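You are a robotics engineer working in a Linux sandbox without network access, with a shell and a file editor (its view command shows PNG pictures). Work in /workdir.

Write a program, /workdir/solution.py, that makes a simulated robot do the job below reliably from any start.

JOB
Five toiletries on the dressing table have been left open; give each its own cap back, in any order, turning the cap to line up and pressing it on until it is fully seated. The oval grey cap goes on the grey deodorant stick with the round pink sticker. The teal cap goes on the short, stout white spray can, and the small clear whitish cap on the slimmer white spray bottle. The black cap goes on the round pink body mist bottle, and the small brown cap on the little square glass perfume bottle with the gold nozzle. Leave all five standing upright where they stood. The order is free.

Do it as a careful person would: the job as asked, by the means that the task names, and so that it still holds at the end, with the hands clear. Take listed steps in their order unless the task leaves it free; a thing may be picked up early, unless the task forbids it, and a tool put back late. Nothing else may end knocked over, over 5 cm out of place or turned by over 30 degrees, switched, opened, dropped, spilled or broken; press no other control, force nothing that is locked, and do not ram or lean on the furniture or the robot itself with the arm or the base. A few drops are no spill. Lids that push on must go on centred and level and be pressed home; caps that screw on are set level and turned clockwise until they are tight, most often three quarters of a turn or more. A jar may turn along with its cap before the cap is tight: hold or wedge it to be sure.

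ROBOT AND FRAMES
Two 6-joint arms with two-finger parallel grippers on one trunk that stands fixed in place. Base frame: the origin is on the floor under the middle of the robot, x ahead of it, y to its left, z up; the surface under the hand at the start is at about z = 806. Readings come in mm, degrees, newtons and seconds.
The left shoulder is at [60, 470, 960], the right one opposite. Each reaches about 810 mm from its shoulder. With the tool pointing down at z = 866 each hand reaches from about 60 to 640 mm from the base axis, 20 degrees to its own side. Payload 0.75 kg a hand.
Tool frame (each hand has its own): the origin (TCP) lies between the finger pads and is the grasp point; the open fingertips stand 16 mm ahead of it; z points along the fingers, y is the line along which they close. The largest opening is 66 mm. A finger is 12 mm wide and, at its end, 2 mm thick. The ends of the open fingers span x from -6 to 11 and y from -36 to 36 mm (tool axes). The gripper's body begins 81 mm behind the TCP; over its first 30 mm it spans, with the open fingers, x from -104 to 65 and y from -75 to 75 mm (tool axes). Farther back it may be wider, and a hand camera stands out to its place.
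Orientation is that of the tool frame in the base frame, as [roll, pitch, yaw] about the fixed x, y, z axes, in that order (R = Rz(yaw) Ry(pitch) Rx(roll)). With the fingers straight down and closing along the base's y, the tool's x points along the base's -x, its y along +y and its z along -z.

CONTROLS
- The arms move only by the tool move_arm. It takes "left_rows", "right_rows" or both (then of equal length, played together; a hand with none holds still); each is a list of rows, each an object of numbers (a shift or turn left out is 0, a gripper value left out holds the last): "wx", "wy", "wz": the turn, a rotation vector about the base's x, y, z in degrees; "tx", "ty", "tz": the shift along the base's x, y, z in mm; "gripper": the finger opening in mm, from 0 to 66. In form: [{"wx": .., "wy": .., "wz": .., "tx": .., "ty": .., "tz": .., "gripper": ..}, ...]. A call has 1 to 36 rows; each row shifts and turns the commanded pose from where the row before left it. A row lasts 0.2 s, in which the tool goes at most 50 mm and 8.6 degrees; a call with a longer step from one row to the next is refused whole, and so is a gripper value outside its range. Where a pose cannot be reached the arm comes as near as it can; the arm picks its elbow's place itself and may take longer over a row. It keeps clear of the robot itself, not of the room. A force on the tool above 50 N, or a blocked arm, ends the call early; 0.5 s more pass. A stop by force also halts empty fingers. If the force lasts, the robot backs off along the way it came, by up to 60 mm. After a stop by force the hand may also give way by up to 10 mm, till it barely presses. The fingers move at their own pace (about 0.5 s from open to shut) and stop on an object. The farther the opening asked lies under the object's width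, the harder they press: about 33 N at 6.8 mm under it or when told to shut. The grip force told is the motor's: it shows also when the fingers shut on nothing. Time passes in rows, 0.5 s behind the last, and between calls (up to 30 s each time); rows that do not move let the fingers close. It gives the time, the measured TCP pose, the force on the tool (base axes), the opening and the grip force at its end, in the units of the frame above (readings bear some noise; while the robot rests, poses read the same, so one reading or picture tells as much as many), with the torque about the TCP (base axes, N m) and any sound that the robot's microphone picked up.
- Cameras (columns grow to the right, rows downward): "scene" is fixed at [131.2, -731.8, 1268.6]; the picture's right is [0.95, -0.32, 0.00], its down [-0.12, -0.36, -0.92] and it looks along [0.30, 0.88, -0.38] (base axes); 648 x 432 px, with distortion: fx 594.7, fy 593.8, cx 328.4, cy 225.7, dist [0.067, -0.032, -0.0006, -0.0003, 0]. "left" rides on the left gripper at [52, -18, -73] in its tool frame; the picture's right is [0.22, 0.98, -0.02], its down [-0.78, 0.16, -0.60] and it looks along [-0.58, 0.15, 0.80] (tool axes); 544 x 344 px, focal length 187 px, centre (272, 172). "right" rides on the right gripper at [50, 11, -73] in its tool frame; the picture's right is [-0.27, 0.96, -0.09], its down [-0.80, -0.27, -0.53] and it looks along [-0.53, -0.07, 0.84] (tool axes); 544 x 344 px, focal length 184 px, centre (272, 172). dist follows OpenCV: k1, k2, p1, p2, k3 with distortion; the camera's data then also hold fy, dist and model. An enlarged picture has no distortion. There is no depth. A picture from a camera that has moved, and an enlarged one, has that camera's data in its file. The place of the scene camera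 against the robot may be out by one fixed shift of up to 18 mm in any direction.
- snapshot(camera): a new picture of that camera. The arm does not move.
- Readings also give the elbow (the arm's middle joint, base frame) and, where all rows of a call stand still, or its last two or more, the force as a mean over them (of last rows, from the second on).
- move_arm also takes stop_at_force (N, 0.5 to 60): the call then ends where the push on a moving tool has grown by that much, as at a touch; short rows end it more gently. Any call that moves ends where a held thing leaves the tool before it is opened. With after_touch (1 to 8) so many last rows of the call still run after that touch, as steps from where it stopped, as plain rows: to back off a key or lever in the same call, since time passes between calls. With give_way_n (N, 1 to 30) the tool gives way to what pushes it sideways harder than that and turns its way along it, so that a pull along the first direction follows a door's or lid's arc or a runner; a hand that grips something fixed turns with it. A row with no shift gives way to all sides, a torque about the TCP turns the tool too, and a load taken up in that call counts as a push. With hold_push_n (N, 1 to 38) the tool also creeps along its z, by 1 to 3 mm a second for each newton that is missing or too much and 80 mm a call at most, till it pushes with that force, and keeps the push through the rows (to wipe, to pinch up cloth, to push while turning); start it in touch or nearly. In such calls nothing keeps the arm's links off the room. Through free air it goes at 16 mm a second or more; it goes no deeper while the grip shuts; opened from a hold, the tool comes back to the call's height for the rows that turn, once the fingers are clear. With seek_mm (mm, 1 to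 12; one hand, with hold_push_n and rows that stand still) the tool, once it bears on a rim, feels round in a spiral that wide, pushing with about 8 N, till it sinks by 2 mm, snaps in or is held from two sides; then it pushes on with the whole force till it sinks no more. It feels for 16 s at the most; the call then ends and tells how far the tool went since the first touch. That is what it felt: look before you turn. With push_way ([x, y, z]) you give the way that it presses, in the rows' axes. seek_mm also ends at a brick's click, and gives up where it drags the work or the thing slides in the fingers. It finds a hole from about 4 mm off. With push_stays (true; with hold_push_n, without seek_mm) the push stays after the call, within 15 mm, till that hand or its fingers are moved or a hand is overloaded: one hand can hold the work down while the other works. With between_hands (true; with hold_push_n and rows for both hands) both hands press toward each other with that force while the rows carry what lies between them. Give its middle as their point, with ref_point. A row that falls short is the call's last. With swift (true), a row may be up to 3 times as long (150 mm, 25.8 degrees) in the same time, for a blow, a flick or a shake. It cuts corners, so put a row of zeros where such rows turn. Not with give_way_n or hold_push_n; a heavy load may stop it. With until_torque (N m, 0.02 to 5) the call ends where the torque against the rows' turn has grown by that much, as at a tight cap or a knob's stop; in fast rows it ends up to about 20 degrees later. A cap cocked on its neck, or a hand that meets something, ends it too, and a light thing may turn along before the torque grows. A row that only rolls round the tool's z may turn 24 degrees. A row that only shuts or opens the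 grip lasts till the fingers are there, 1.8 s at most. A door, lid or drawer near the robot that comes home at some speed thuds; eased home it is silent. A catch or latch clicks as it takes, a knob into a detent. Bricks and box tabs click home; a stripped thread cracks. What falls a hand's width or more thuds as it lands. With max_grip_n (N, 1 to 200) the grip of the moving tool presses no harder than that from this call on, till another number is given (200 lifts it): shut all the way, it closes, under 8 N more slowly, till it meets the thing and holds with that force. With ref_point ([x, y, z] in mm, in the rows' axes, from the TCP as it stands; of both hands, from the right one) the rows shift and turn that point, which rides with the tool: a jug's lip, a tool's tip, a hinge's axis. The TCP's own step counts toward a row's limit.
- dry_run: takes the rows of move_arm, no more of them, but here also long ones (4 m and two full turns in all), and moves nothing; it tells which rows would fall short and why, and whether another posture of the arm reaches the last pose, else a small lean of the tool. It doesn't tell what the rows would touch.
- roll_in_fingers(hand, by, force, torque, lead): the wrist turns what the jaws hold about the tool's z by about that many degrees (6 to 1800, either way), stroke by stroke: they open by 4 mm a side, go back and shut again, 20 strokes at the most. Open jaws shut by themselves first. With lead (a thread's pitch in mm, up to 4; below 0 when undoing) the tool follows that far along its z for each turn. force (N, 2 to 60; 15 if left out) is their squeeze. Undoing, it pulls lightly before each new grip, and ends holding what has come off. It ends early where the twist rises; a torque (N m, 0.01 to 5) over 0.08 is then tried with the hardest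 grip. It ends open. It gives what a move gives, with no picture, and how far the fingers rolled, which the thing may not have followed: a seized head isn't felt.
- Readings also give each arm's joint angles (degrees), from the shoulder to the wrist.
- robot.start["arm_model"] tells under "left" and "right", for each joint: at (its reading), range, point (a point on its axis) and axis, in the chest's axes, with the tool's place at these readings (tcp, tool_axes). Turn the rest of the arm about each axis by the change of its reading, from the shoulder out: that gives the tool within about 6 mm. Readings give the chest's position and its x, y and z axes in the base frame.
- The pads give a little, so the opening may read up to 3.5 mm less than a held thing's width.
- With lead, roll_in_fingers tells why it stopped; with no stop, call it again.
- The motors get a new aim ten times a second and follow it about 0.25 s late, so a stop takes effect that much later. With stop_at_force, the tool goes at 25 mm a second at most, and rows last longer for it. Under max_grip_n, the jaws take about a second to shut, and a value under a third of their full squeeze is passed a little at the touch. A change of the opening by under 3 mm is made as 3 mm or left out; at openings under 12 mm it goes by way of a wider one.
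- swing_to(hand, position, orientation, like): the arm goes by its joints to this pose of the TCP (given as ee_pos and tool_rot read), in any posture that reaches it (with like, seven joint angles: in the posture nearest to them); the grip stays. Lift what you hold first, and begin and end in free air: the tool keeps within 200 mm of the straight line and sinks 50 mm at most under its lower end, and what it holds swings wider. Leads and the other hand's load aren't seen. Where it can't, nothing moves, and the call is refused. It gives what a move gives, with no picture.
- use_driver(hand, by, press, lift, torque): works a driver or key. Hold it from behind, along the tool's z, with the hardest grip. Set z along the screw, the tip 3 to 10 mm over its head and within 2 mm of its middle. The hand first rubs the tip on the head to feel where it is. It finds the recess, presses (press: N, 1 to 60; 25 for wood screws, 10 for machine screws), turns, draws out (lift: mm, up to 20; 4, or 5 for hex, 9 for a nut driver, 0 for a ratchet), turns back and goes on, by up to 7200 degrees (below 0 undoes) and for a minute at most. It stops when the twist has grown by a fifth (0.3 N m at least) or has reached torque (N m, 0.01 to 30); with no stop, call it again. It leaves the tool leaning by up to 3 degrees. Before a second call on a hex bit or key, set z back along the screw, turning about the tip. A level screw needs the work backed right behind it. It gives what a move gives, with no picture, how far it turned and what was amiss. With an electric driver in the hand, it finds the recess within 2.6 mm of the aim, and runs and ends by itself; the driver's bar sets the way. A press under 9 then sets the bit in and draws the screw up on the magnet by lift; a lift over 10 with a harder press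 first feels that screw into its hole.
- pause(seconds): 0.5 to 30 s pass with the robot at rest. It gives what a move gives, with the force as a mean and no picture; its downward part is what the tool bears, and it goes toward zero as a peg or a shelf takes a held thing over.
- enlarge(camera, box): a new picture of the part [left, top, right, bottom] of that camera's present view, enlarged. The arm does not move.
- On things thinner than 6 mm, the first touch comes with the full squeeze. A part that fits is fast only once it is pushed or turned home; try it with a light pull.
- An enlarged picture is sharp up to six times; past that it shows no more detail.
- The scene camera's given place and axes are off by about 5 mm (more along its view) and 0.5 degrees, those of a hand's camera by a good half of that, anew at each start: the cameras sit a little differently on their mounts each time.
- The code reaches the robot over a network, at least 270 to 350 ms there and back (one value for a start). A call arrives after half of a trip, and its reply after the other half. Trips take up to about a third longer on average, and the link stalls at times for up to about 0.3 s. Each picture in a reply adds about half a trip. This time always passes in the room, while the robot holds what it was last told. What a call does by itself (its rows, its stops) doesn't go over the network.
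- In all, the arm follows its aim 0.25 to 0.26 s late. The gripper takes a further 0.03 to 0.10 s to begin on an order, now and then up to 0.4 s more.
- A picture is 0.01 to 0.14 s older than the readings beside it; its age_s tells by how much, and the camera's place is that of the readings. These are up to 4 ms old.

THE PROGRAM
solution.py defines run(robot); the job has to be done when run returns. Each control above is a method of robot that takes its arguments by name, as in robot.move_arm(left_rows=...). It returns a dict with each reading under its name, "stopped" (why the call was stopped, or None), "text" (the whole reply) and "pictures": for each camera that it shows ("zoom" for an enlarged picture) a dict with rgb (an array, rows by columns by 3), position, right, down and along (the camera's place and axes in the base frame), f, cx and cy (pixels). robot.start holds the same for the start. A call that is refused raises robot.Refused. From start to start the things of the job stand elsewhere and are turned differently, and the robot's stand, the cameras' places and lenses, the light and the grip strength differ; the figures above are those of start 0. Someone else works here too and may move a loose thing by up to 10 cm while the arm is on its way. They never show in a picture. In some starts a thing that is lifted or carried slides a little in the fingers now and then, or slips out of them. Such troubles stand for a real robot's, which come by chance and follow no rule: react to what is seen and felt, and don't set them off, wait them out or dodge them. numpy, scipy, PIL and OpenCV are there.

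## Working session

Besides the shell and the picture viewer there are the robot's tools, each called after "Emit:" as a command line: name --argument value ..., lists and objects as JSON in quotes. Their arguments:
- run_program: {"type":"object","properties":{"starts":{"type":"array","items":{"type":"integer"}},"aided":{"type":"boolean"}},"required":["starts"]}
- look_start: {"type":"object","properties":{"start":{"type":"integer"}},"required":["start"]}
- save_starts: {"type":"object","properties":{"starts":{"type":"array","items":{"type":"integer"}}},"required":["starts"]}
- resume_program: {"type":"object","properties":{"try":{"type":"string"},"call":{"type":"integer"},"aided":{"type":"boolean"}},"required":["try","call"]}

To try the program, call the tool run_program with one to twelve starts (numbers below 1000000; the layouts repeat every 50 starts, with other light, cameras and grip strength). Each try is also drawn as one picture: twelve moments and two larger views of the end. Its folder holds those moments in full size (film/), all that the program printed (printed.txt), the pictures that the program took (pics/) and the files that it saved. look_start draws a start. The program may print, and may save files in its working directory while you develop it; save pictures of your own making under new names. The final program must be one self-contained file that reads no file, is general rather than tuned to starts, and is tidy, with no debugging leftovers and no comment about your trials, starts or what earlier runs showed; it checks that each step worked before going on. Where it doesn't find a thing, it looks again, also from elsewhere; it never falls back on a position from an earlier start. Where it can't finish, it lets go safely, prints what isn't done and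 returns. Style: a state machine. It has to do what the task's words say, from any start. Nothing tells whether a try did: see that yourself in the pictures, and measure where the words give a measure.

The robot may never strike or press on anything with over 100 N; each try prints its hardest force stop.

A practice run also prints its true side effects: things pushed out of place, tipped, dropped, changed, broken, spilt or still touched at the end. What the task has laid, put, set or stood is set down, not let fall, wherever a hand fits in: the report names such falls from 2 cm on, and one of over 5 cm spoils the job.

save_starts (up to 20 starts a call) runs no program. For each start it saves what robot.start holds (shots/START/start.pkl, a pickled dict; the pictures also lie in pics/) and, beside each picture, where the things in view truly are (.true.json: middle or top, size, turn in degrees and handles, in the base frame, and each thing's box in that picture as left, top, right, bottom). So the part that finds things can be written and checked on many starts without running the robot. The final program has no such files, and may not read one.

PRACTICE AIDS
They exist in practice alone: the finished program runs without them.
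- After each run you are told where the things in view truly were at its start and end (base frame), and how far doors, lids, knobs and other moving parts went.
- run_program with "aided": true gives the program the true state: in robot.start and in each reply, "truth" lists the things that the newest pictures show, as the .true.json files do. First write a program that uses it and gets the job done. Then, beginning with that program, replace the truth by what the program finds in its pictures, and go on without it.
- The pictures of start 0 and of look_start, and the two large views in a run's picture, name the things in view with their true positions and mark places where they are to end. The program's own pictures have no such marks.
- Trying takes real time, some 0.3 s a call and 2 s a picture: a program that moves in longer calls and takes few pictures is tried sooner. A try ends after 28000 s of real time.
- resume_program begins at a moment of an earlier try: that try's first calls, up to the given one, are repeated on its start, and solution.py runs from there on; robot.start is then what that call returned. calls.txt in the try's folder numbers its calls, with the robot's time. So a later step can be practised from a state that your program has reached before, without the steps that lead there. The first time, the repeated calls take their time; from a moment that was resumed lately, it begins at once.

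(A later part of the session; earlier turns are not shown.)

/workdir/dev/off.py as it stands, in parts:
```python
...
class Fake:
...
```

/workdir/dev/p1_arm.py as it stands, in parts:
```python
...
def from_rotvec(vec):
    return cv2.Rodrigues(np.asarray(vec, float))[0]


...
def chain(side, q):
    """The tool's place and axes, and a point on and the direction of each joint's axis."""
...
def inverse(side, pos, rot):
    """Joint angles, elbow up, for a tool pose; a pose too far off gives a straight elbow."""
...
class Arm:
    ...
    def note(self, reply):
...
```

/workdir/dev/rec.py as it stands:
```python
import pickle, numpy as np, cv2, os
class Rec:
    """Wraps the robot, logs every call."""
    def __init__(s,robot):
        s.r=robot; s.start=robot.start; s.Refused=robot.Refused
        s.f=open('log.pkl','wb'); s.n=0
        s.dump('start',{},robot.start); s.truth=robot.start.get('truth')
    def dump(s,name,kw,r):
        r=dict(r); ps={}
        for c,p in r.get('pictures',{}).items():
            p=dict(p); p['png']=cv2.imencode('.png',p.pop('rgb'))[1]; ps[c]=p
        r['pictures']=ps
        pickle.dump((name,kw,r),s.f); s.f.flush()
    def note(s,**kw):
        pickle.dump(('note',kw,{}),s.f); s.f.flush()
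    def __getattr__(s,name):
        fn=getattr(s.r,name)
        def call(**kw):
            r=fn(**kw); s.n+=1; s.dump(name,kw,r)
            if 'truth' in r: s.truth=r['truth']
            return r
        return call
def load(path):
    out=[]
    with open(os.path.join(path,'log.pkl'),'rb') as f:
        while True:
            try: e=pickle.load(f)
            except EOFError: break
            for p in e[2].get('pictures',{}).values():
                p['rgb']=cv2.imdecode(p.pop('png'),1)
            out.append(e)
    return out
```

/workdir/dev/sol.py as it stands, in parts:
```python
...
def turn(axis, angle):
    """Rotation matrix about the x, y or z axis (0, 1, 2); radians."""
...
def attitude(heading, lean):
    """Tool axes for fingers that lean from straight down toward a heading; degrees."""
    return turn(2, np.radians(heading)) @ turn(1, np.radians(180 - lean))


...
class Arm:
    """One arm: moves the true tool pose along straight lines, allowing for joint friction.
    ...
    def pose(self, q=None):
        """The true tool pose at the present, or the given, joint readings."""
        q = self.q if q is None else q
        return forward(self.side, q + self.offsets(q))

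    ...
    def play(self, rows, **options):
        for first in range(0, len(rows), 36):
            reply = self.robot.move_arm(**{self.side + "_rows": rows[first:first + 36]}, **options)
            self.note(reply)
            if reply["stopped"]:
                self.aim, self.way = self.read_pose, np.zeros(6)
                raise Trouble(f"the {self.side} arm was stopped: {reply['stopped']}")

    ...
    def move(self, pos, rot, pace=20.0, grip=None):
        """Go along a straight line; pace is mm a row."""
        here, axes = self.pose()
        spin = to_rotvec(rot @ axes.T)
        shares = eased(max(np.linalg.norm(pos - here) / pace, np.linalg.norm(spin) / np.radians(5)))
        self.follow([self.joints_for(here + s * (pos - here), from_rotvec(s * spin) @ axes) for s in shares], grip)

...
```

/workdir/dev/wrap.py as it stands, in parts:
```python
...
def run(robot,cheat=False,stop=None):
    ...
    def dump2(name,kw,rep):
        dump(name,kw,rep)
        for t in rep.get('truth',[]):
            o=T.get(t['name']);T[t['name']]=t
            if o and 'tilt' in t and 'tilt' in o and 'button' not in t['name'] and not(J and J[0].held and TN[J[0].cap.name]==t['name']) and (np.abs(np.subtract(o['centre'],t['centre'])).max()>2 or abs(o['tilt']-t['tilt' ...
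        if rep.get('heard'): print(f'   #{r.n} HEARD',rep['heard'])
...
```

```bash
cd /workdir; sed -n 1,75p runs/017_start4/out.txt | cut -c1-150; grep -E "RESTED|Trouble|HEARD|TRUTH" runs/017_start4/out.txt
```

```text
#0 SURVEY cpu1
#36 SCAN cpu10
   #56 TRUTH charging cable plug [274.0, -412.0, 730.0]->[329.0, -458.0, 732.0] tilt 0
   #71 TRUTH charging cable plug [329.0, -458.0, 732.0]->[274.0, -412.0, 730.0] tilt 0
   #72 ft spray can n8 0.61 d[-1.31  1.7  -3.16] ang[18.  0.  0.] sc[-6.14 -6.32]
   #72 ft deodorant stick n8 0.63 d[-0.32  1.18 -2.6 ] ang[-110.63    0.      0.  ] sc[-9.25 -7.  ]
   #72 ft clear cap n8 0.61 d[-0.28  1.26 -3.95] ang[-82.   0.  -0.] sc[-9.29 -5.27]
   #72 ft teal cap n8 0.75 d[-0.23  0.84 -3.94] ang[-50.   0.  -0.] sc[-7.47 -6.38]
   #72 ft oval cap n8 0.79 d[-1.36  1.36 -3.05] ang[-90.98  -0.     0.  ] sc[-9.   -4.51]
#72 CHOOSE cpu15
   #73 TRUTH charging cable plug [274.0, -412.0, 730.0]->[329.0, -458.0, 732.0] tilt 0
#73 MEASURE cpu15 brown cap right 45 [86.59 -2.25] [ 32.98  -5.74 121.79  -2.15  64.31  35.13]  66.0
   #75 spot perfume bottle n1 0.76 d[-0.44 -0.26 -0.08] ang[91.87 -0.   -0.  ] sc[ -7.19 -10.66]
   #75 spot perfume bottle n1 0.77 d[-0.36  0.23 -0.18] ang[91.34 -0.   -0.  ] sc[-7.69 -9.9 ]
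   #76 TRUTH charging cable plug [329.0, -458.0, 732.0]->[274.0, -412.0, 730.0] tilt 0
   #76 TRUTH charging cable plug [274.0, -412.0, 730.0]->[329.0, -458.0, 732.0] tilt 0
   #77 TRUTH charging cable plug [329.0, -458.0, 732.0]->[274.0, -412.0, 730.0] tilt 0
   #77 TRUTH charging cable plug [274.0, -412.0, 730.0]->[329.0, -458.0, 732.0] tilt 0
   #77 spot perfume bottle n1 0.75 d[-0.13 -0.58  0.3 ] ang[91.1 -0.  -0. ] sc[-7.26 -9.53]
   #77 spot perfume bottle n2 0.73 d[ 0.74  0.19 -0.52] ang[91.37 -0.   -0.  ] sc[-6.77 -9.73]
   #79 spot perfume bottle n1 0.70 d[-0.49  0.74  0.16] ang[90.83 -0.   -0.  ] sc[-6.67 -9.59]
   #79 spot perfume bottle n3 0.67 d[-0.22 -0.55  0.34] ang[92.06 -0.   -0.  ] sc[-7.76 -9.75]
   #81 spot brown cap n1 0.89 d[-0.33  0.47  0.26] ang[-99.  -0.   0.] sc[-7.24 -9.52]
   #81 spot brown cap n1 0.89 d[-0.49  0.17  1.15] ang[-99.  -0.   0.] sc[-7.74 -9.74]
   #83 spot brown cap n1 0.90 d[ 0.09 -1.17  0.07] ang[-99.  -0.   0.] sc[-7.51 -9.6 ]
   #83 spot brown cap n2 0.86 d[ 0.92  0.76 -2.2 ] ang[-99.  -0.   0.] sc[-7.43 -9.63]
   #84 TRUTH charging cable plug [329.0, -458.0, 732.0]->[274.0, -412.0, 730.0] tilt 0
   #85 spot brown cap n1 0.92 d[-0.19 -0.16  0.13] ang[-99.  -0.   0.] sc[-7.04 -9.63]
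   #85 spot brown cap n3 0.88 d[ 0.16  0.17 -0.22] ang[-99.  -0.   0.] sc[-7.14 -9.54]
#85 PICK cpu16 brown cap right 45 [86.59 -2.25] [ 53.45   2.74 118.74   2.16  49.89 -14.68]  66.0
   #87 spot brown cap n1 0.00 d[0. 0. 0.] ang[-99.  -0.   0.] sc[-7.14 -9.54]
Trouble: the brown cap is not where it was.
#87 RECOVER cpu16 brown cap right 45 [86.59 -2.25] [  43.9     6.25  127.55   70.43   31.63 -100.23]  37.0
#87 CHOOSE cpu16 brown cap right 45 [86.59 -2.25] [  43.9     6.25  127.55   70.43   31.63 -100.23]  37.0
#87 MEASURE cpu16 black cap right 10 [60.49 44.3 ] [  43.9     6.25  127.55   70.43   31.63 -100.23]  37.0
   #90 spot body mist n1 0.79 d[-1.57  0.48  0.57] ang[-143.    0.    0.] sc[-8.67 -6.26]
   #90 spot body mist n1 0.80 d[-0.5   0.19  0.87] ang[-143.    0.    0.] sc[-8.56 -6.76]
   #92 spot body mist n1 0.76 d[ 0.29 -1.95 -0.03] ang[-143.   -0.    0.] sc[-8.37 -6.71]
   #92 spot body mist n2 0.74 d[ 2.2   0.97 -2.  ] ang[-143.   -0.    0.] sc[-7.05 -6.11]
   #94 spot body mist n1 0.77 d[-0.33  0.33 -0.41] ang[-143.   -0.    0.] sc[-8.66 -5.48]
   #94 spot body mist n3 0.74 d[-0.01 -0.27  0.39] ang[-143.   -0.   -0.] sc[-7.76 -5.81]
   #96 spot black cap n1 0.88 d[-0.3   0.52 -0.05] ang[-126.   -0.   -0.] sc[-7.56 -6.  ]
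   #96 spot black cap n1 0.88 d[-0.03 -0.01  0.02] ang[-126.    0.   -0.] sc[-7.75 -5.82]
   #98 spot black cap n1 0.93 d[ 0.09 -0.54 -0.11] ang[-126.    0.   -0.] sc[-7.61 -6.14]
   #98 spot black cap n2 0.90 d[ 0.45  0.34 -0.95] ang[-126.    0.    0.] sc[-7.47 -5.76]
   #100 spot black cap n1 0.94 d[-0.09  0.17 -0.03] ang[-126.    0.    0.] sc[-7.49 -5.86]
   #100 spot black cap n3 0.91 d[-0.   -0.15  0.18] ang[-126.    0.    0.] sc[-7.42 -5.78]
#100 PICK cpu16 black cap right 10 [60.49 44.3 ] [ 58.16  14.47 102.12   1.47  54.49 -10.97]  66.0
   #102 spot black cap n1 0.87 d[-0.29 -0.19  0.02] ang[-126.    0.    0.] sc[-7.45 -5.65]
   #102 spot black cap n1 0.88 d[ 0.01  0.02 -0.03] ang[-126.    0.    0.] sc[-7.43 -5.76]
   #104 spot black cap n1 0.91 d[ 0.23 -0.41 -0.28] ang[-126.    0.    0.] sc[-7.83 -5.71]
   #104 spot black cap n2 0.83 d[ 0.06  0.45 -0.54] ang[-126.    0.    0.] sc[-7.31 -5.7 ]
   #106 spot black cap n1 0.92 d[0.1  0.07 0.25] ang[-126.    0.    0.] sc[-7.28 -5.5 ]
   #106 spot black cap n3 0.84 d[-0.17 -0.17  0.17] ang[-126.    0.    0.] sc[-7.39 -5.67]
   #108 spot black cap n1 0.92 d[ 0.21  0.03 -0.1 ] ang[-126.    0.    0.] sc[-7.4  -5.78]
   #108 spot black cap n4 0.86 d[-0.18 -0.05  0.11] ang[-126.    0.    0.] sc[-7.47 -5.68]
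   #110 pick black cap n1 0.87 d[-0.1   0.56  0.01] ang[-126.   -0.   -0.] sc[-7.47 -5.68]
#111 CARRY cpu17 black cap right 10 [60.49 44.3 ] [61.59 26.59 83.79 -3.08 59.77  4.2 ] [ 7.32  0.14 25.97] 30.2
   #113 check_hold black cap n1 0.83 d[0.02 0.01 0.03] ang[-141.68   -0.34    0.23] sc[-7.47 -5.68]
   #113 check_hold black cap n1 0.85 d[0.03 0.18 0.04] ang[-141.68    0.41    0.16] sc[-7.47 -5.68]
   #113 spot body mist n1 0.70 d[-0.02  0.07 -0.14] ang[-143.   -0.   -0.] sc[-8.35 -5.58]
   #113 spot body mist n1 0.70 d[ 0.18  0.15 -0.41] ang[-143.   -0.   -0.] sc[-7.77 -5.8 ]
   #115 check_hold black cap n1 0.81 d[-0.    0.    0.02] ang[-142.48    0.07    0.1 ] sc[-7.47 -5.68]
   #115 check_hold black cap n1 0.81 d[-0.07  0.03  0.3 ] ang[-142.48    0.83   -0.79] sc[-7.47 -5.68]
   #115 spot body mist n1 0.76 d[-0.03  0.23 -0.04] ang[-143.   -0.   -0.] sc[-7.76 -5.9 ]
   #115 spot body mist n2 0.72 d[-0.02 -0.15 -0.01] ang[-143.   -0.   -0.] sc[-7.78 -5.78]
   #117 check_hold black cap n1 0.77 d[-0.03 -0.2  -0.09] ang[-142.36    0.18    0.14] sc[-7.47 -5.68]
   #117 check_hold black cap n1 0.82 d[-0.18 -0.42  0.15] ang[-142.36    0.66   -0.42] sc[-7.47 -5.68]
   #117 spot body mist n1 0.80 d[-0.11 -0.18 -0.05] ang[-143.   -0.   -0.] sc[-7.7  -5.94]
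   #117 spot body mist n3 0.73 d[0.09 0.12 0.01] ang[-143.   -0.    0.] sc[-7.79 -5.76]
#117 SET_ON cpu17 black cap right 10 [60.49 44.3 ] [45.24 26.94 90.22 -2.57 52.75  4.06] [ 7.46  0.01 25.98] 29.9
   #118 edge z863.9 e[-1.74  0.56 -1.32] F[2.9 2.9 6.2] 
   #119 edge z861.5 e[-1.01  0.84 -1.72] F[1.7 2.8 5.9] 
   #120 edge z860.5 e[-0.5  -0.48 -0.72] F[3.3 3.9 5.4] 
   #121 edge z858.8 e[-0.29 -0.68 -0.42] F[1.4 1.7 5.5] 
   #56 TRUTH charging cable plug [274.0, -412.0, 730.0]->[329.0, -458.0, 732.0] tilt 0
   #71 TRUTH charging cable plug [329.0, -458.0, 732.0]->[274.0, -412.0, 730.0] tilt 0
   #73 TRUTH charging cable plug [274.0, -412.0, 730.0]->[329.0, -458.0, 732.0] tilt 0
   #76 TRUTH charging cable plug [329.0, -458.0, 732.0]->[274.0, -412.0, 730.0] tilt 0
   #76 TRUTH charging cable plug [274.0, -412.0, 730.0]->[329.0, -458.0, 732.0] tilt 0
   #77 TRUTH charging cable plug [329.0, -458.0, 732.0]->[274.0, -412.0, 730.0] tilt 0
   #77 TRUTH charging cable plug [274.0, -412.0, 730.0]->[329.0, -458.0, 732.0] tilt 0
   #84 TRUTH charging cable plug [329.0, -458.0, 732.0]->[274.0, -412.0, 730.0] tilt 0
Trouble: the brown cap is not where it was.
 RESTED black cap 1.2 
   #154 HEARD snap
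 RESTED clear cap 10.5 
   #216 HEARD snap
   #219 TRUTH charging cable plug [274.0, -412.0, 730.0]->[329.0, -458.0, 732.0] tilt 0
   #222 TRUTH charging cable plug [329.0, -458.0, 732.0]->[274.0, -412.0, 730.0] tilt 0
 RESTED teal cap 1.0 
   #279 HEARD snap
 RESTED oval cap 0.7 
   #349 HEARD snap
   #352 TRUTH charging cable plug [274.0, -412.0, 730.0]->[329.0, -458.0, 732.0] tilt 0
```

```bash
cd /workdir; sed -i "s/'button' not in t\['name'\]/'button' not in t['name'] and 'plug' not in t['name']/" dev/wrap.py; awk '/CARRY cpu.* clear/,/CHOOSE/' runs/017_start4/out.txt | cut -c1-130;  awk '/SET_ON cpu.* oval/,/CHOOSE/' runs/017_start4/out.txt | cut -c1-130
```

```text
#179 CARRY cpu18 clear cap right 15 [65.53 46.24] [66.44 45.57 51.26 -2.62 69.09  3.5 ] [ 7.   -0.1  25.36] 19.0
   #181 check_hold clear cap n1 0.43 d[-0.1  -0.06 -0.1 ] ang[-101.7     0.1    -0.43] sc[-6.56 -5.95]
   #181 check_hold clear cap n1 0.53 d[-0.85 -0.65  0.9 ] ang[-101.7     2.87   -2.38] sc[-6.56 -5.95]
   #181 spot spray bottle n1 0.86 d[-0.38 -0.26 -0.25] ang[-70.  -0.  -0.] sc[-7.33 -5.92]
   #181 spot spray bottle n1 0.86 d[ 0.27  0.24 -0.55] ang[-70.  -0.  -0.] sc[-6.63 -6.09]
   #183 check_hold clear cap n1 0.45 d[-0.06  0.08  0.02] ang[-101.7     0.49   -0.34] sc[-6.56 -5.95]
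   #183 check_hold clear cap n1 0.49 d[ 0.31  0.83 -0.89] ang[-101.7    -1.46    1.68] sc[-6.56 -5.95]
   #183 spot spray bottle n1 0.86 d[-0.06  0.04 -0.03] ang[-70.  -0.  -0.] sc[-7.06 -5.73]
   #183 spot spray bottle n2 0.86 d[ 0.08  0.02 -0.01] ang[-70.  -0.   0.] sc[-6.66 -6.06]
   #185 check_hold clear cap n1 0.47 d[ 0.05 -0.01  0.03] ang[-101.46   -0.19    0.39] sc[-6.56 -5.95]
   #185 check_hold clear cap n1 0.43 d[ 0.46  0.27 -1.28] ang[-101.46   -4.84    4.77] sc[-6.56 -5.95]
   #185 spot spray bottle n1 0.90 d[-0.04 -0.08  0.19] ang[-70.  -0.   0.] sc[-7.05 -5.28]
   #185 spot spray bottle n3 0.86 d[-0.    0.03  0.07] ang[-70.  -0.   0.] sc[-6.72 -6.02]
#185 SET_ON cpu18 clear cap right 15 [65.53 46.24] [47.26 44.41 60.56 -3.22 64.28  4.01] [ 7.74  0.1  24.18] 19.0
   #186 edge z858.4 e[0.4  0.69 1.19] F[3.5 2.8 5.9] 
   #187 edge z855.4 e[-0.48  0.47  0.19] F[5.4 5.5 5.7] 
   #188 edge z852.7 e[-0.97  0.25 -0.52] F[5.7 5.1 6.5] 
   #189 edge z851.0 e[-1.25 -0.16 -0.22] F[4.9 7.2 5.7] 
   #190 edge z848.2 e[-1.44 -0.07 -1.02] F[-4.5 -4.1  4. ] 
   #191 edge z846.0 e[ 0.01  0.77 -1.21] F[ 0.1 -0.4  4.7] 
   #192 edge z844.9 e[-0.09  0.67 -0.31] F[-0.3 -0.6  4.7] 
   #193 edge z842.5 e[ 0.43  0.05 -0.72] F[5.7 6.8 4.9] 
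   #194 edge z840.4 e[ 0.17 -0.17 -0.9 ] F[5.2 5.9 5.7] 
   #195 edge z839.6 e[ 0.18 -0.49  0.39] F[6.7 6.9 5.7] 
   #196 edge z839.3 e[1.01 0.27 2.09] F[10.  10.5  8.2] 
   #197 edge z839.0 e[ 0.49 -0.21 -0.3 ] F[ 0.5 -1.5  7. ] 
#200 PRESS cpu18 clear cap right 15 [65.53 46.24] [47.22 42.74 58.98 -3.41 67.26  4.09]  39.0
 RESTED clear cap 10.5 
   #201 press clear cap n1 0.54 d[0.01 0.32 1.39] ang[-70.    -0.69   0.64] sc[-6.56 -5.95]
   #204 edge z859.2 e[0.37 0.19 2.51] F[18.1 19.2 -1.4] 
   #205 edge z858.9 e[0.59 0.37 4.11] F[16.7 18.7 -1.4] 
   #206 edge z855.9 e[-0.29 -0.45  3.21] F[17.4 19.2 -1.2] 
   #207 edge z856.0 e[ 0.02 -0.16  5.31] F[12.3 13.  -1.9] 
   #208 edge z856.3 e[0.34 0.22 7.51] F[ 4.   3.8 -1.9] 
   #209 edge z855.7 e[-0.37  0.14 -0.59] F[1.6 0.8 4. ] 3 
   #210 edge z851.9 e[-2.   -1.83 -3.73] F[5.1 4.7 5.3] 6 
   #211 edge z851.7 e[-0.11 -0.22 -0.26] F[ 8.8  9.4 13.3] 9 
   #212 edge z851.6 e[ 0.   -0.13 -0.1 ] F[ 1.8  0.5 15.5] 12 
   #213 edge z851.4 e[ 0.19 -0.25 -0.13] F[ 0.1 -0.6 17.4] 15 
   #214 edge z851.1 e[-0.1  -0.34 -0.28] F[ 7.8  7.3 20.5] 18 
   #215 edge z850.7 e[-0.5  -0.45 -0.4 ] F[ 8.4  9.5 25.6] 21 
   #216 HEARD snap
   #216 edge z850.4 e[-0.37 -0.07 -0.38] F[11.3 12.9 28.1] 24 
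#218 CHOOSE cpu19 clear cap right 15 [65.53 46.24] [47.05 38.83 62.91 -3.25 62.11  4.16]  0.0
#310 SET_ON cpu21 oval cap left 5 [ -90.98 -110.63] [-42.13  21.03 102.23  -4.87  54.9   73.29] [ 5.13 -0.09 24.89] 24.8
   #311 edge z851.7 e[ 0.41  0.13 -0.31] F[ 2.2 -2.6  5.4] 
   #312 edge z850.3 e[-0.08  0.43  0.3 ] F[ 2.4 -1.6  5.7] 
   #313 edge z847.7 e[-0.49  0.74 -0.3 ] F[-2.2  3.2  4.8] 
   #314 edge z846.8 e[0.22 0.15 0.8 ] F[1.1 0.4 5.8] 
   #315 edge z844.3 e[-0.28 -0.84  0.3 ] F[0.3 0.4 5.9] 
   #316 edge z842.4 e[ 0.33 -1.42  0.4 ] F[ 1.9 -2.1  6.2] 
   #317 edge z840.0 e[-0.48 -0.42 -0.  ] F[ 2.1 -2.1  4.4] 
   #318 edge z838.4 e[-0.57 -0.51  0.4 ] F[ 1.9 -2.   5.8] 
   #319 edge z836.6 e[-0.68  0.79  0.6 ] F[ 2.2 -2.4  5.6] 
   #320 edge z834.1 e[0.01 1.31 0.1 ] F[1.  0.3 4.9] 
   #321 edge z831.5 e[-0.4   1.91 -0.49] F[-3.9  3.8  3.9] 
   #322 edge z828.7 e[-0.4   1.72 -1.29] F[-5.6  6.4  3.7] 
   #323 edge z827.1 e[ 0.74 -1.04 -0.9 ] F[-2.2  1.7  4.6] 
   #324 edge z825.9 e[ 1.14 -1.43 -0.1 ] F[-0.7  1.4  5.4] 
   #325 edge z823.4 e[-0.26 -0.33 -0.59] F[ 3.  -2.2  4.4] 
   #326 edge z821.0 e[-0.97  0.07 -0.99] F[-8.6  7.8  1.9] 
   #327 edge z820.9 e[-1.18  0.27  0.91] F[-5.8  5.4  4.4] 
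   #328 edge z820.8 e[ 1.15 -1.3   2.8 ] F[ 2.6 -2.3  9.8] 
   #329 edge z820.8 e[ 0.85 -1.1   0.  ] F[-1.2  1.   4. ] 
#332 PRESS cpu21 oval cap left 5 [ -90.98 -110.63] [-42.24  19.74 100.81  -4.87  56.57  73.77]  44.8
 RESTED oval cap 0.7 
   #333 press oval cap n1 0.81 d[ 1.09 -1.1   0.86] ang[-110.71    0.56    0.41] sc[-8.79 -6.2 ]
   #336 edge z850.4 e[-1.41  1.99 -2.7 ] F[-5.1  6.1  4.8] 
   #337 edge z849.3 e[ 0.82 -0.38 -1.81] F[0.4 0.  4.7] 
   #338 edge z848.2 e[ 0.43 -1.27 -0.92] F[ 2.3 -2.   5. ] 
   #339 edge z846.5 e[-0.17 -0.66 -0.61] F[ 2.  -1.9  6.6] 
   #340 edge z844.7 e[ 0.03 -0.76 -0.41] F[-6.   5.9  4.4] 
   #341 edge z844.7 e[ 0.03 -0.76  1.59] F[-1.8  1.2  8. ] 
   #342 edge z844.7 e[ 0.54 -1.35  3.58] F[ 7.1 -6.4 13.6] 
   #343 edge z844.6 e[ 0.63 -1.15 -0.1 ] F[ 4.1 -4.9 12.4] 3 
   #344 edge z844.4 e[ 0.02 -0.35 -0.2 ] F[ 6.3 -7.2 12.3] 6 
   #345 edge z844.5 e[-1.09  0.54  0.11] F[ 5.7 -7.3 15.9] 9 
   #346 edge z844.5 e[-0.79  0.34 -0.  ] F[ 4.8 -5.6 17.6] 12 
   #347 edge z844.5 e[-0.38 -0.06  0.  ] F[ 0.3 -0.6 21. ] 15 
   #348 edge z844.5 e[-0.48 -0.06  0.  ] F[ 0.7 -1.7 23.5] 18 
   #349 HEARD snap
   #349 edge z843.0 e[-0.18  0.35 -1.5 ] F[ 6.1 -6.3 26.2] 21 
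#351 CHOOSE cpu21 oval cap left 5 [ -90.98 -110.63] [-42.6   16.59  98.05  -4.12  62.6   71.75]  0.0
```

```bash
cd /workdir/dev; cat > jt.py <<'E'
from off import *
L=[e for e in load('/workdir/runs/'+sys.argv[1]) if e[0]!='note'];a,b=map(int,sys.argv[2:4])
side='left' if 'left_rows' in L[b][1] else 'right';arm=Arm(Fake(L[0][2]),side);arm.note(L[a-1][2]);q0=arm.q
for i in range(a,b+1):
    n,kw,r=L[i]
    if n!='move_arm': continue
    p,R=arm.read_pose;qa=arm.q
    for row in kw[side+'_rows']:
        p=p+[row.get(k,0) for k in('tx','ty','tz')];R=from_rotvec(np.radians([row.get(k,0) for k in('wx','wy','wz')]))@R
    da=inverse(side,p,R)-qa;arm.note(r);tcp,_,pts,ax=chain(side,arm.q)
    tau=-(np.cross(ax,tcp-pts)@arm.force/1000+ax@np.array(r[side+'_moment']))
    print(i,np.degrees(da)[:5],np.degrees(arm.q-qa)[:5],tau[:5])
E
python3 jt.py 017_start4 311 329; python3 jt.py 017_start4 186 197
```

```text
Traceback (most recent call last):
  File "/workdir/dev/jt.py", line 3, in <module>
    side='left' if 'left_rows' in L[b][1] else 'right';arm=Arm(Fake(L[0][2]),side);arm.note(L[a-1][2]);q0=arm.q
                                                                                   ~~~~~~~~^^^^^^^^^^^
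  File "/workdir/dev/sol.py", line 125, in note
    self.read_pose = (np.array(reply[side + "_ee_pos"]),
                               ~~~~~^^^^^^^^^^^^^^^^^^
KeyError: 'left_ee_pos'
Traceback (most recent call last):
  File "/workdir/dev/jt.py", line 3, in <module>
    side='left' if 'left_rows' in L[b][1] else 'right';arm=Arm(Fake(L[0][2]),side);arm.note(L[a-1][2]);q0=arm.q
                                                                                   ~~~~~~~~^^^^^^^^^^^
  File "/workdir/dev/sol.py", line 125, in note
    self.read_pose = (np.array(reply[side + "_ee_pos"]),
                               ~~~~~^^^^^^^^^^^^^^^^^^
KeyError: 'right_ee_pos'
```

```bash
cd /workdir/dev; sed -i "s/arm.note(L\[a-1\]\[2\])/arm.note([e for e in L[:a] if e[0]=='move_arm'][-1][2])/" jt.py; python3 jt.py 017_start4 311 329; python3 jt.py 017_start4 186 197; python3 -c "
from off import *
L=load('/workdir/runs/017_start4');print([e[2]['text'] for e in L if e[0]=='enlarge'][3]);print([e[2]['text'] for e in L if e[2].get('heard')][0])"
```

```text
311 [-0.04  0.2   0.14 -0.26 -0.62] [-0.07  0.11  0.37 -0.07 -1.08] [0.21 2.23 2.22 0.06 0.31]
312 [-0.03  0.2   0.12 -0.03 -0.29] [ 0.01 -0.01  0.34 -0.11 -0.46] [-0.14  2.3   2.11 -0.08  0.21]
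313 [-0.02  0.21  0.12 -0.04 -0.39] [-0.    0.36 -0.01 -0.01 -0.03] [-0.26  1.19 -0.58 -0.21 -1.12]
314 [-0.02  0.21  0.12 -0.04 -0.47] [-0.03  0.14 -0.02  0.06 -0.31] [-0.39  2.09  1.26 -0.17 -0.25]
315 [-0.02  0.21  0.12 -0.03 -0.31] [-0.15  0.32  0.05 -0.02 -0.37] [-0.12  2.12  1.12 -0.1  -0.33]
316 [ 0.06  0.21  0.11  0.   -0.26] [ 0.02  0.27 -0.   -0.11 -0.39] [0.12 2.54 2.22 0.05 0.21]
317 [ 0.06  0.21  0.11  0.01 -0.11] [ 0.03  0.07  0.45 -0.04 -0.51] [0.09 1.79 1.81 0.01 0.21]
318 [ 0.04  0.21  0.11 -0.01 -0.33] [-0.02  0.18  0.07 -0.02 -0.25] [0.12 2.36 2.08 0.01 0.18]
319 [ 0.05  0.21  0.11 -0.01 -0.33] [ 0.14  0.1   0.25 -0.07 -0.24] [0.15 2.33 2.2  0.03 0.26]
320 [-0.01  0.22  0.1  -0.04 -0.5 ] [ 0.09  0.37 -0.04  0.06 -0.19] [-0.27  1.72  1.02 -0.18 -0.26]
321 [-0.07  0.22  0.1  -0.06 -0.47] [ 0.01  0.3   0.1   0.03 -0.18] [ 0.08  0.54 -1.51 -0.12 -1.47]
322 [-0.08  0.22  0.1  -0.08 -0.6 ] [-0.    0.39  0.   -0.06 -0.29] [-0.2   0.06 -2.71 -0.27 -2.05]
323 [-0.07  0.22  0.09 -0.07 -0.57] [-0.2   0.23  0.02 -0.02 -0.97] [ 0.25  1.19 -0.31 -0.07 -0.91]
324 [ 0.02  0.22  0.09 -0.01 -0.1 ] [-0.01  0.22 -0.09 -0.   -0.14] [-0.06  1.65  0.33 -0.19 -0.68]
325 [0.02 0.22 0.09 0.   0.  ] [ 0.03  0.01  0.59 -0.18 -0.63] [-0.13  2.    2.15 -0.07  0.42]
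326 [ 0.03  0.23  0.09 -0.02 -0.31] [-0.02  0.32  0.01 -0.   -0.02] [ 0.09 -0.45 -3.68  0.01 -1.94]
327 [ 0.04  0.23  0.08 -0.02 -0.44] [-0.03  0.03 -0.04  0.09  0.13] [ 0.05  0.5  -2.25 -0.01 -1.8 ]
328 [ 0.04  0.23  0.08 -0.02 -0.49] [ 0.06 -0.    0.07 -0.1  -0.92] [0.03 4.11 3.23 0.04 0.27]
329 [ 0.02 -0.32 -0.12  0.07  0.74] [ 0.01 -0.01  0.01 -0.04  0.1 ] [0.02 1.81 0.71 0.08 0.06]
186 [-0.02 -0.08  0.61 -0.18 -0.93] [-0.   -0.03  0.28 -0.16 -0.74] [0.37 3.39 2.67 0.09 0.61]
187 [-0.01  0.12  0.17 -0.   -0.15] [ 0.06  0.02  0.56 -0.03 -0.57] [0.09 3.65 3.54 0.04 1.26]
188 [-0.04  0.12  0.16 -0.01 -0.29] [ 0.02  0.14  0.26 -0.01 -0.3 ] [0.38 4.12 3.79 0.12 1.27]
189 [-0.05  0.13  0.16 -0.02 -0.37] [-0.01  0.    0.34 -0.01 -0.34] [-0.77  3.78  3.82 -0.22  1.45]
190 [-0.04  0.13  0.16 -0.02 -0.46] [ 0.02  0.25  0.07 -0.01 -0.22] [-0.22  1.44 -0.61 -0.1  -1.23]
191 [-0.05  0.13  0.15 -0.02 -0.47] [-0.04  0.23  0.07 -0.01 -0.7 ] [ 0.27  2.32  1.09  0.   -0.24]
192 [-0.03  0.13  0.15 -0.01 -0.18] [-0.    0.12 -0.02  0.01 -0.  ] [ 0.16  2.2   0.89 -0.03 -0.4 ]
193 [-0.03  0.13  0.15 -0.01 -0.2 ] [-0.07  0.15  0.19 -0.02 -0.34] [-0.3   3.43  3.68 -0.07  1.48]
194 [ 0.02  0.14  0.14  0.01 -0.22] [-0.03  0.    0.45  0.1  -0.56] [-0.14  3.8   3.67 -0.07  1.32]
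195 [ 0.01  0.14  0.14  0.   -0.28] [ 0.02 -0.06  0.28 -0.13 -0.31] [ 0.1   4.01  4.19 -0.    1.66]
196 [ 0.03  0.14  0.13  0.   -0.32] [ 0.    0.06 -0.02 -0.03 -0.35] [0.01 6.07 6.42 0.06 2.72]
197 [ 0.03 -0.15 -0.14  0.02  0.45] [-0.    0.01  0.02  0.02  0.17] [0.79 4.35 2.44 0.29 0.51]
5.98 times; it has an f, cx and cy of its own
clock: 279.5
left_ee_pos: [282.2, 419.2, 969.7]
left_tool_rot: [179.8, 0.9, 165.0]
left_force: [10.8, -4.0, -0.1]
left_moment: [-0.19, -0.35, 0.05]
left_grip_width: 66.0
left_grip_force: 0.0
left_joint angles: [13.1, -22.8, 0.0, 130.3, -0.2, 71.6, -1.9]
left_elbow: [-0.0, 483.9, 1260.1]
right_ee_pos: [413.2, -126.3, 857.9]
right_tool_rot: [-178.2, 9.6, -137.0]
right_force: [-0.7, -0.2, 19.4]
right_moment: [0.34, -0.02, -0.05]
right_grip_width: 0.0
right_grip_force: 25.9
right_joint angles: [45.1, 28.4, 0.0, 89.6, -2.7, 52.5, 3.6]
right_elbow: [198.0, -332.0, 1196.0]
right joints allow a turn about the tool's z of: [170.0, -180.0]
chest position: [-0.4, 0.1, 959.9]
chest axes: [[1.0, 0.0, 0.0002], [0.0, 1.0, -0.0001], [-0.0002, 0.0001, 1.0]]
heard: snap
```

```bash
cd /workdir; cp solution.py dev/solution_wrap.py; cat > solution.py <<'E'
import sys; sys.path.insert(0,'/workdir/dev')
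from rec import Rec
from sol import *
np.set_printoptions(precision=2,suppress=True,linewidth=200)
def run(robot):
    r=Rec(robot);sys.stdout=open('out.txt','w',1)
    a=Arm(r,'right');p=np.array([400,-130,990.]);R=attitude(45,15)
    def trial(tag,rows,step=2.0,n=24,**kw):
        a.move(p+[0,0,40],R);a.move(p,R,pace=8);P=[];Q=[]
        for i in range(n):
            a.play([{'tz':-step/rows}]*rows,**kw);a.aim=(a.aim[0]-[0,0,step],a.aim[1]);P.append(a.pose()[0]@turn(2,np.pi/4));Q.append(np.degrees(a.q))
            if P[-1][2]<925: break
        P=np.array(P);Q=np.array(Q);t=np.arange(len(P));d=lambda X:X-np.vander(t,3)@np.polyfit(t,X,2)
        print(tag,len(P),'sd',d(P).std(0),d(Q).std(0),'drift',P[-1]-P[0]);print('   ',(P[:,0]-P[0,0]).round(1))
        if kw: print('   ',np.diff(P[:,2]).round(1));a.aim=a.read_pose
    trial('r1',1);trial('r3',3);trial('r12',12);trial('r36',36);trial('r36 .3',36,.3);trial('r36 .03',36,.03,12);trial('r3 .5',3,.5)
    trial('creep',1,0,hold_push_n=2,push_way=[0,0,-1])
    trial('stopf',3,2,stop_at_force=40)
E
```

```text
(no output)
```

Emit:
run_program --starts '[4]' --aided true

```text
start 4: the program ran to its end; ended at 712 s after 217 calls; force stops 0; side effects: none; picture: runs/018_start4/film.png
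truly, at the start (base frame, mm): deodorant stick middle [364.0, 179.0, 772.0], turned -111.0 degrees; dry shampoo can middle [474.0, 179.0, 767.0], turned 18.0 degrees; small face mist middle [460.0, -55.0, 770.0], turned -70.0 degrees; pink body mist middle [410.0, -130.0, 772.0], turned -143.0 degrees; square perfume bottle middle [472.0, -255.0, 760.0], turned 92.0 degrees; pink body mist spray button middle [410.0, -130.0, 826.0], slid to -0.0 (shut 0.0, open 4.0); small face mist spray button middle [460.0, -55.0, 823.0], slid to -0.0 (shut 0.0, open 4.0); setting spray cap middle [551.0, -243.0, 924.0], turned -133.0 degrees; square perfume bottle cap middle [293.0, -117.0, 740.0], turned -99.0 degrees; square perfume bottle spray button middle [472.0, -255.0, 802.0], slid to -0.0 (shut 0.0, open 4.0); pink body mist cap middle [305.0, -38.0, 742.0], turned -126.0 degrees; setting spray middle [551.0, -243.0, 869.0], turned -133.0 degrees; powder jar lid middle [569.0, -180.0, 846.0], turned -73.0 degrees; roll-on cap middle [534.0, -80.0, 807.0], turned -146.0 degrees; green mousse can cap middle [564.0, 142.0, 927.0], turned -135.0 degrees; deodorant spray button middle [586.0, -62.0, 898.0], slid to -0.0 (shut 0.0, open 3.0)
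truly, at the end (base frame, mm): deodorant stick middle [364.0, 179.0, 772.0], turned -111.0 degrees; dry shampoo can middle [474.0, 179.0, 767.0], turned 18.0 degrees; small face mist middle [460.0, -55.0, 770.0], turned -70.0 degrees; pink body mist middle [410.0, -130.0, 772.0], turned -143.0 degrees; square perfume bottle middle [472.0, -255.0, 760.0], turned 92.0 degrees; pink body mist spray button middle [410.0, -130.0, 826.0], slid to -0.0 (shut 0.0, open 4.0); small face mist spray button middle [460.0, -55.0, 823.0], slid to -0.0 (shut 0.0, open 4.0); setting spray cap middle [551.0, -243.0, 924.0], turned -133.0 degrees; roll-on cap middle [534.0, -80.0, 807.0], turned -146.0 degrees; powder jar lid middle [569.0, -180.0, 846.0], turned -73.0 degrees; square perfume bottle spray button middle [472.0, -255.0, 802.0], slid to -0.0 (shut 0.0, open 4.0); deodorant spray button middle [586.0, -62.0, 898.0], slid to -0.0 (shut 0.0, open 3.0); setting spray middle [551.0, -243.0, 869.0], turned -133.0 degrees; powder jar middle [569.0, -180.0, 833.0], turned -73.0 degrees; square perfume bottle cap middle [293.0, -117.0, 740.0], turned -99.0 degrees; roll-on deodorant middle [534.0, -80.0, 771.0], turned -146.0 degrees
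truly, parts that move: pink body mist spray button slides from 0 (shut) to 4 (open) mm: -0 at the start, -0 to -0 on the way, -0 at the end; small face mist spray button slides from 0 (shut) to 4 (open) mm: -0 at the start, -0 to -0 on the way, -0 at the end; square perfume bottle spray button slides from 0 (shut) to 4 (open) mm: -0 at the start, -0 to -0 on the way, -0 at the end; deodorant spray button slides from 0 (shut) to 3 (open) mm: -0 at the start, -0 to -0 on the way, -0 at the end
```

```bash
cd /workdir; cat runs/018_start4/out.txt
```

```text
r1 24 sd [0.4  0.17 0.45] [0.02 0.05 0.12 0.01 0.07 0.03] drift [ -0.78   0.64 -44.1 ]
    [ 0.   0.4  0.5  0.4 -0.1 -1.3 -0.7 -0.4 -0.7 -1.  -0.3 -0.1 -0.8 -0.6 -0.1 -0.6 -1.1 -1.2 -0.7 -0.4 -0.2 -0.1 -0.3 -0.8]
r3 24 sd [0.42 0.19 0.66] [0.02 0.08 0.14 0.01 0.1  0.03] drift [ -0.07   0.64 -48.  ]
    [ 0.   0.5  1.1  0.  -0.4  0.7  0.1  1.2  0.3  0.1 -0.4  0.2  0.   0.2 -0.4 -0.2 -0.4  0.6  0.4  0.7  0.1  0.1  0.1 -0.1]
r12 24 sd [0.27 0.11 0.6 ] [0.02 0.06 0.08 0.05 0.08 0.04] drift [ -0.14  -0.28 -55.  ]
    [ 0.  -0.1 -0.1 -0.4  0.1 -0.1 -0.4 -0.3 -0.6  0.6  0.  -0.1 -0.1 -0.1 -0.4  0.2  0.5 -0.3  0.1  0.  -0.3 -0.6 -0.3 -0.1]
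r36 19 sd [0.27 0.13 0.44] [0.02 0.05 0.07 0.01 0.08 0.02] drift [  0.57  -0.   -64.2 ]
    [ 0.   0.5  0.5 -0.   0.   0.3 -0.5  0.1  0.2  0.1  0.1  0.1 -0.  -0.4 -0.1 -0.1  0.4 -0.4  0.6]
r36 .3 24 sd [0.03 0.06 0.04] [0.01 0.01 0.03 0.01 0.03 0.03] drift [-0.42 -0.14 -0.8 ]
    [ 0.   0.  -0.1 -0.1 -0.1 -0.1 -0.1 -0.1 -0.1 -0.1 -0.1 -0.1 -0.1 -0.2 -0.2 -0.4 -0.4 -0.4 -0.4 -0.4 -0.4 -0.4 -0.4 -0.4]
r36 .03 12 sd [0.   0.   0.03] [0. 0. 0. 0. 0. 0.] drift [ 0.  -0.  -0.3]
    [ 0.  0.  0.  0.  0.  0. -0. -0. -0. -0.  0.  0.]
r3 .5 24 sd [0.28 0.08 0.41] [0.01 0.04 0.07 0.   0.08 0.01] drift [  0.07  -0.21 -15.1 ]
    [ 0.   0.4  0.6  0.8  0.5 -0.1  0.2  0.2 -0.2 -0.  -0.   0.5  0.2  0.2  0.1  0.5  0.8  0.5  0.5  0.6  0.5  0.9  0.6  0.1]
creep 24 sd [0.28 0.12 0.43] [0.01 0.04 0.09 0.01 0.06 0.04] drift [  0.57   0.42 -21.3 ]
    [ 0.   0.5 -0.4 -0.  -0.  -0.1  0.1  0.2  0.4  0.3 -0.4 -0.1  0.4 -0.4 -0.1  0.1 -0.5 -0.2  0.1  0.4 -0.3  0.1  0.1  0.6]
    [-0.8 -1.7 -0.6  0.  -1.6 -0.8 -1.2 -0.1 -1.7 -1.4 -0.5 -0.6 -2.   0.  -0.7 -1.9 -0.5 -0.4 -1.5 -1.5 -0.3  0.  -1.5]
stopf 24 sd [0.34 0.19 0.54] [0.03 0.08 0.11 0.01 0.09 0.03] drift [  0.14   1.13 -48.3 ]
    [ 0.   0.  -0.2 -0.4  0.4  0.1 -0.5 -0.1 -0.3 -0.1  0.6 -0.1  0.1  0.  -0.4 -0.4  0.4 -1.  -0.6 -0.  -0.5 -0.3 -0.4  0.1]
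    [-2.1 -1.9 -1.9 -3.  -1.9 -2.5 -0.9 -1.5 -3.6 -2.  -2.3 -1.7 -1.4 -1.7 -2.9 -2.3 -3.3 -1.4 -2.2 -2.6 -0.8 -2.8 -1.6]
```

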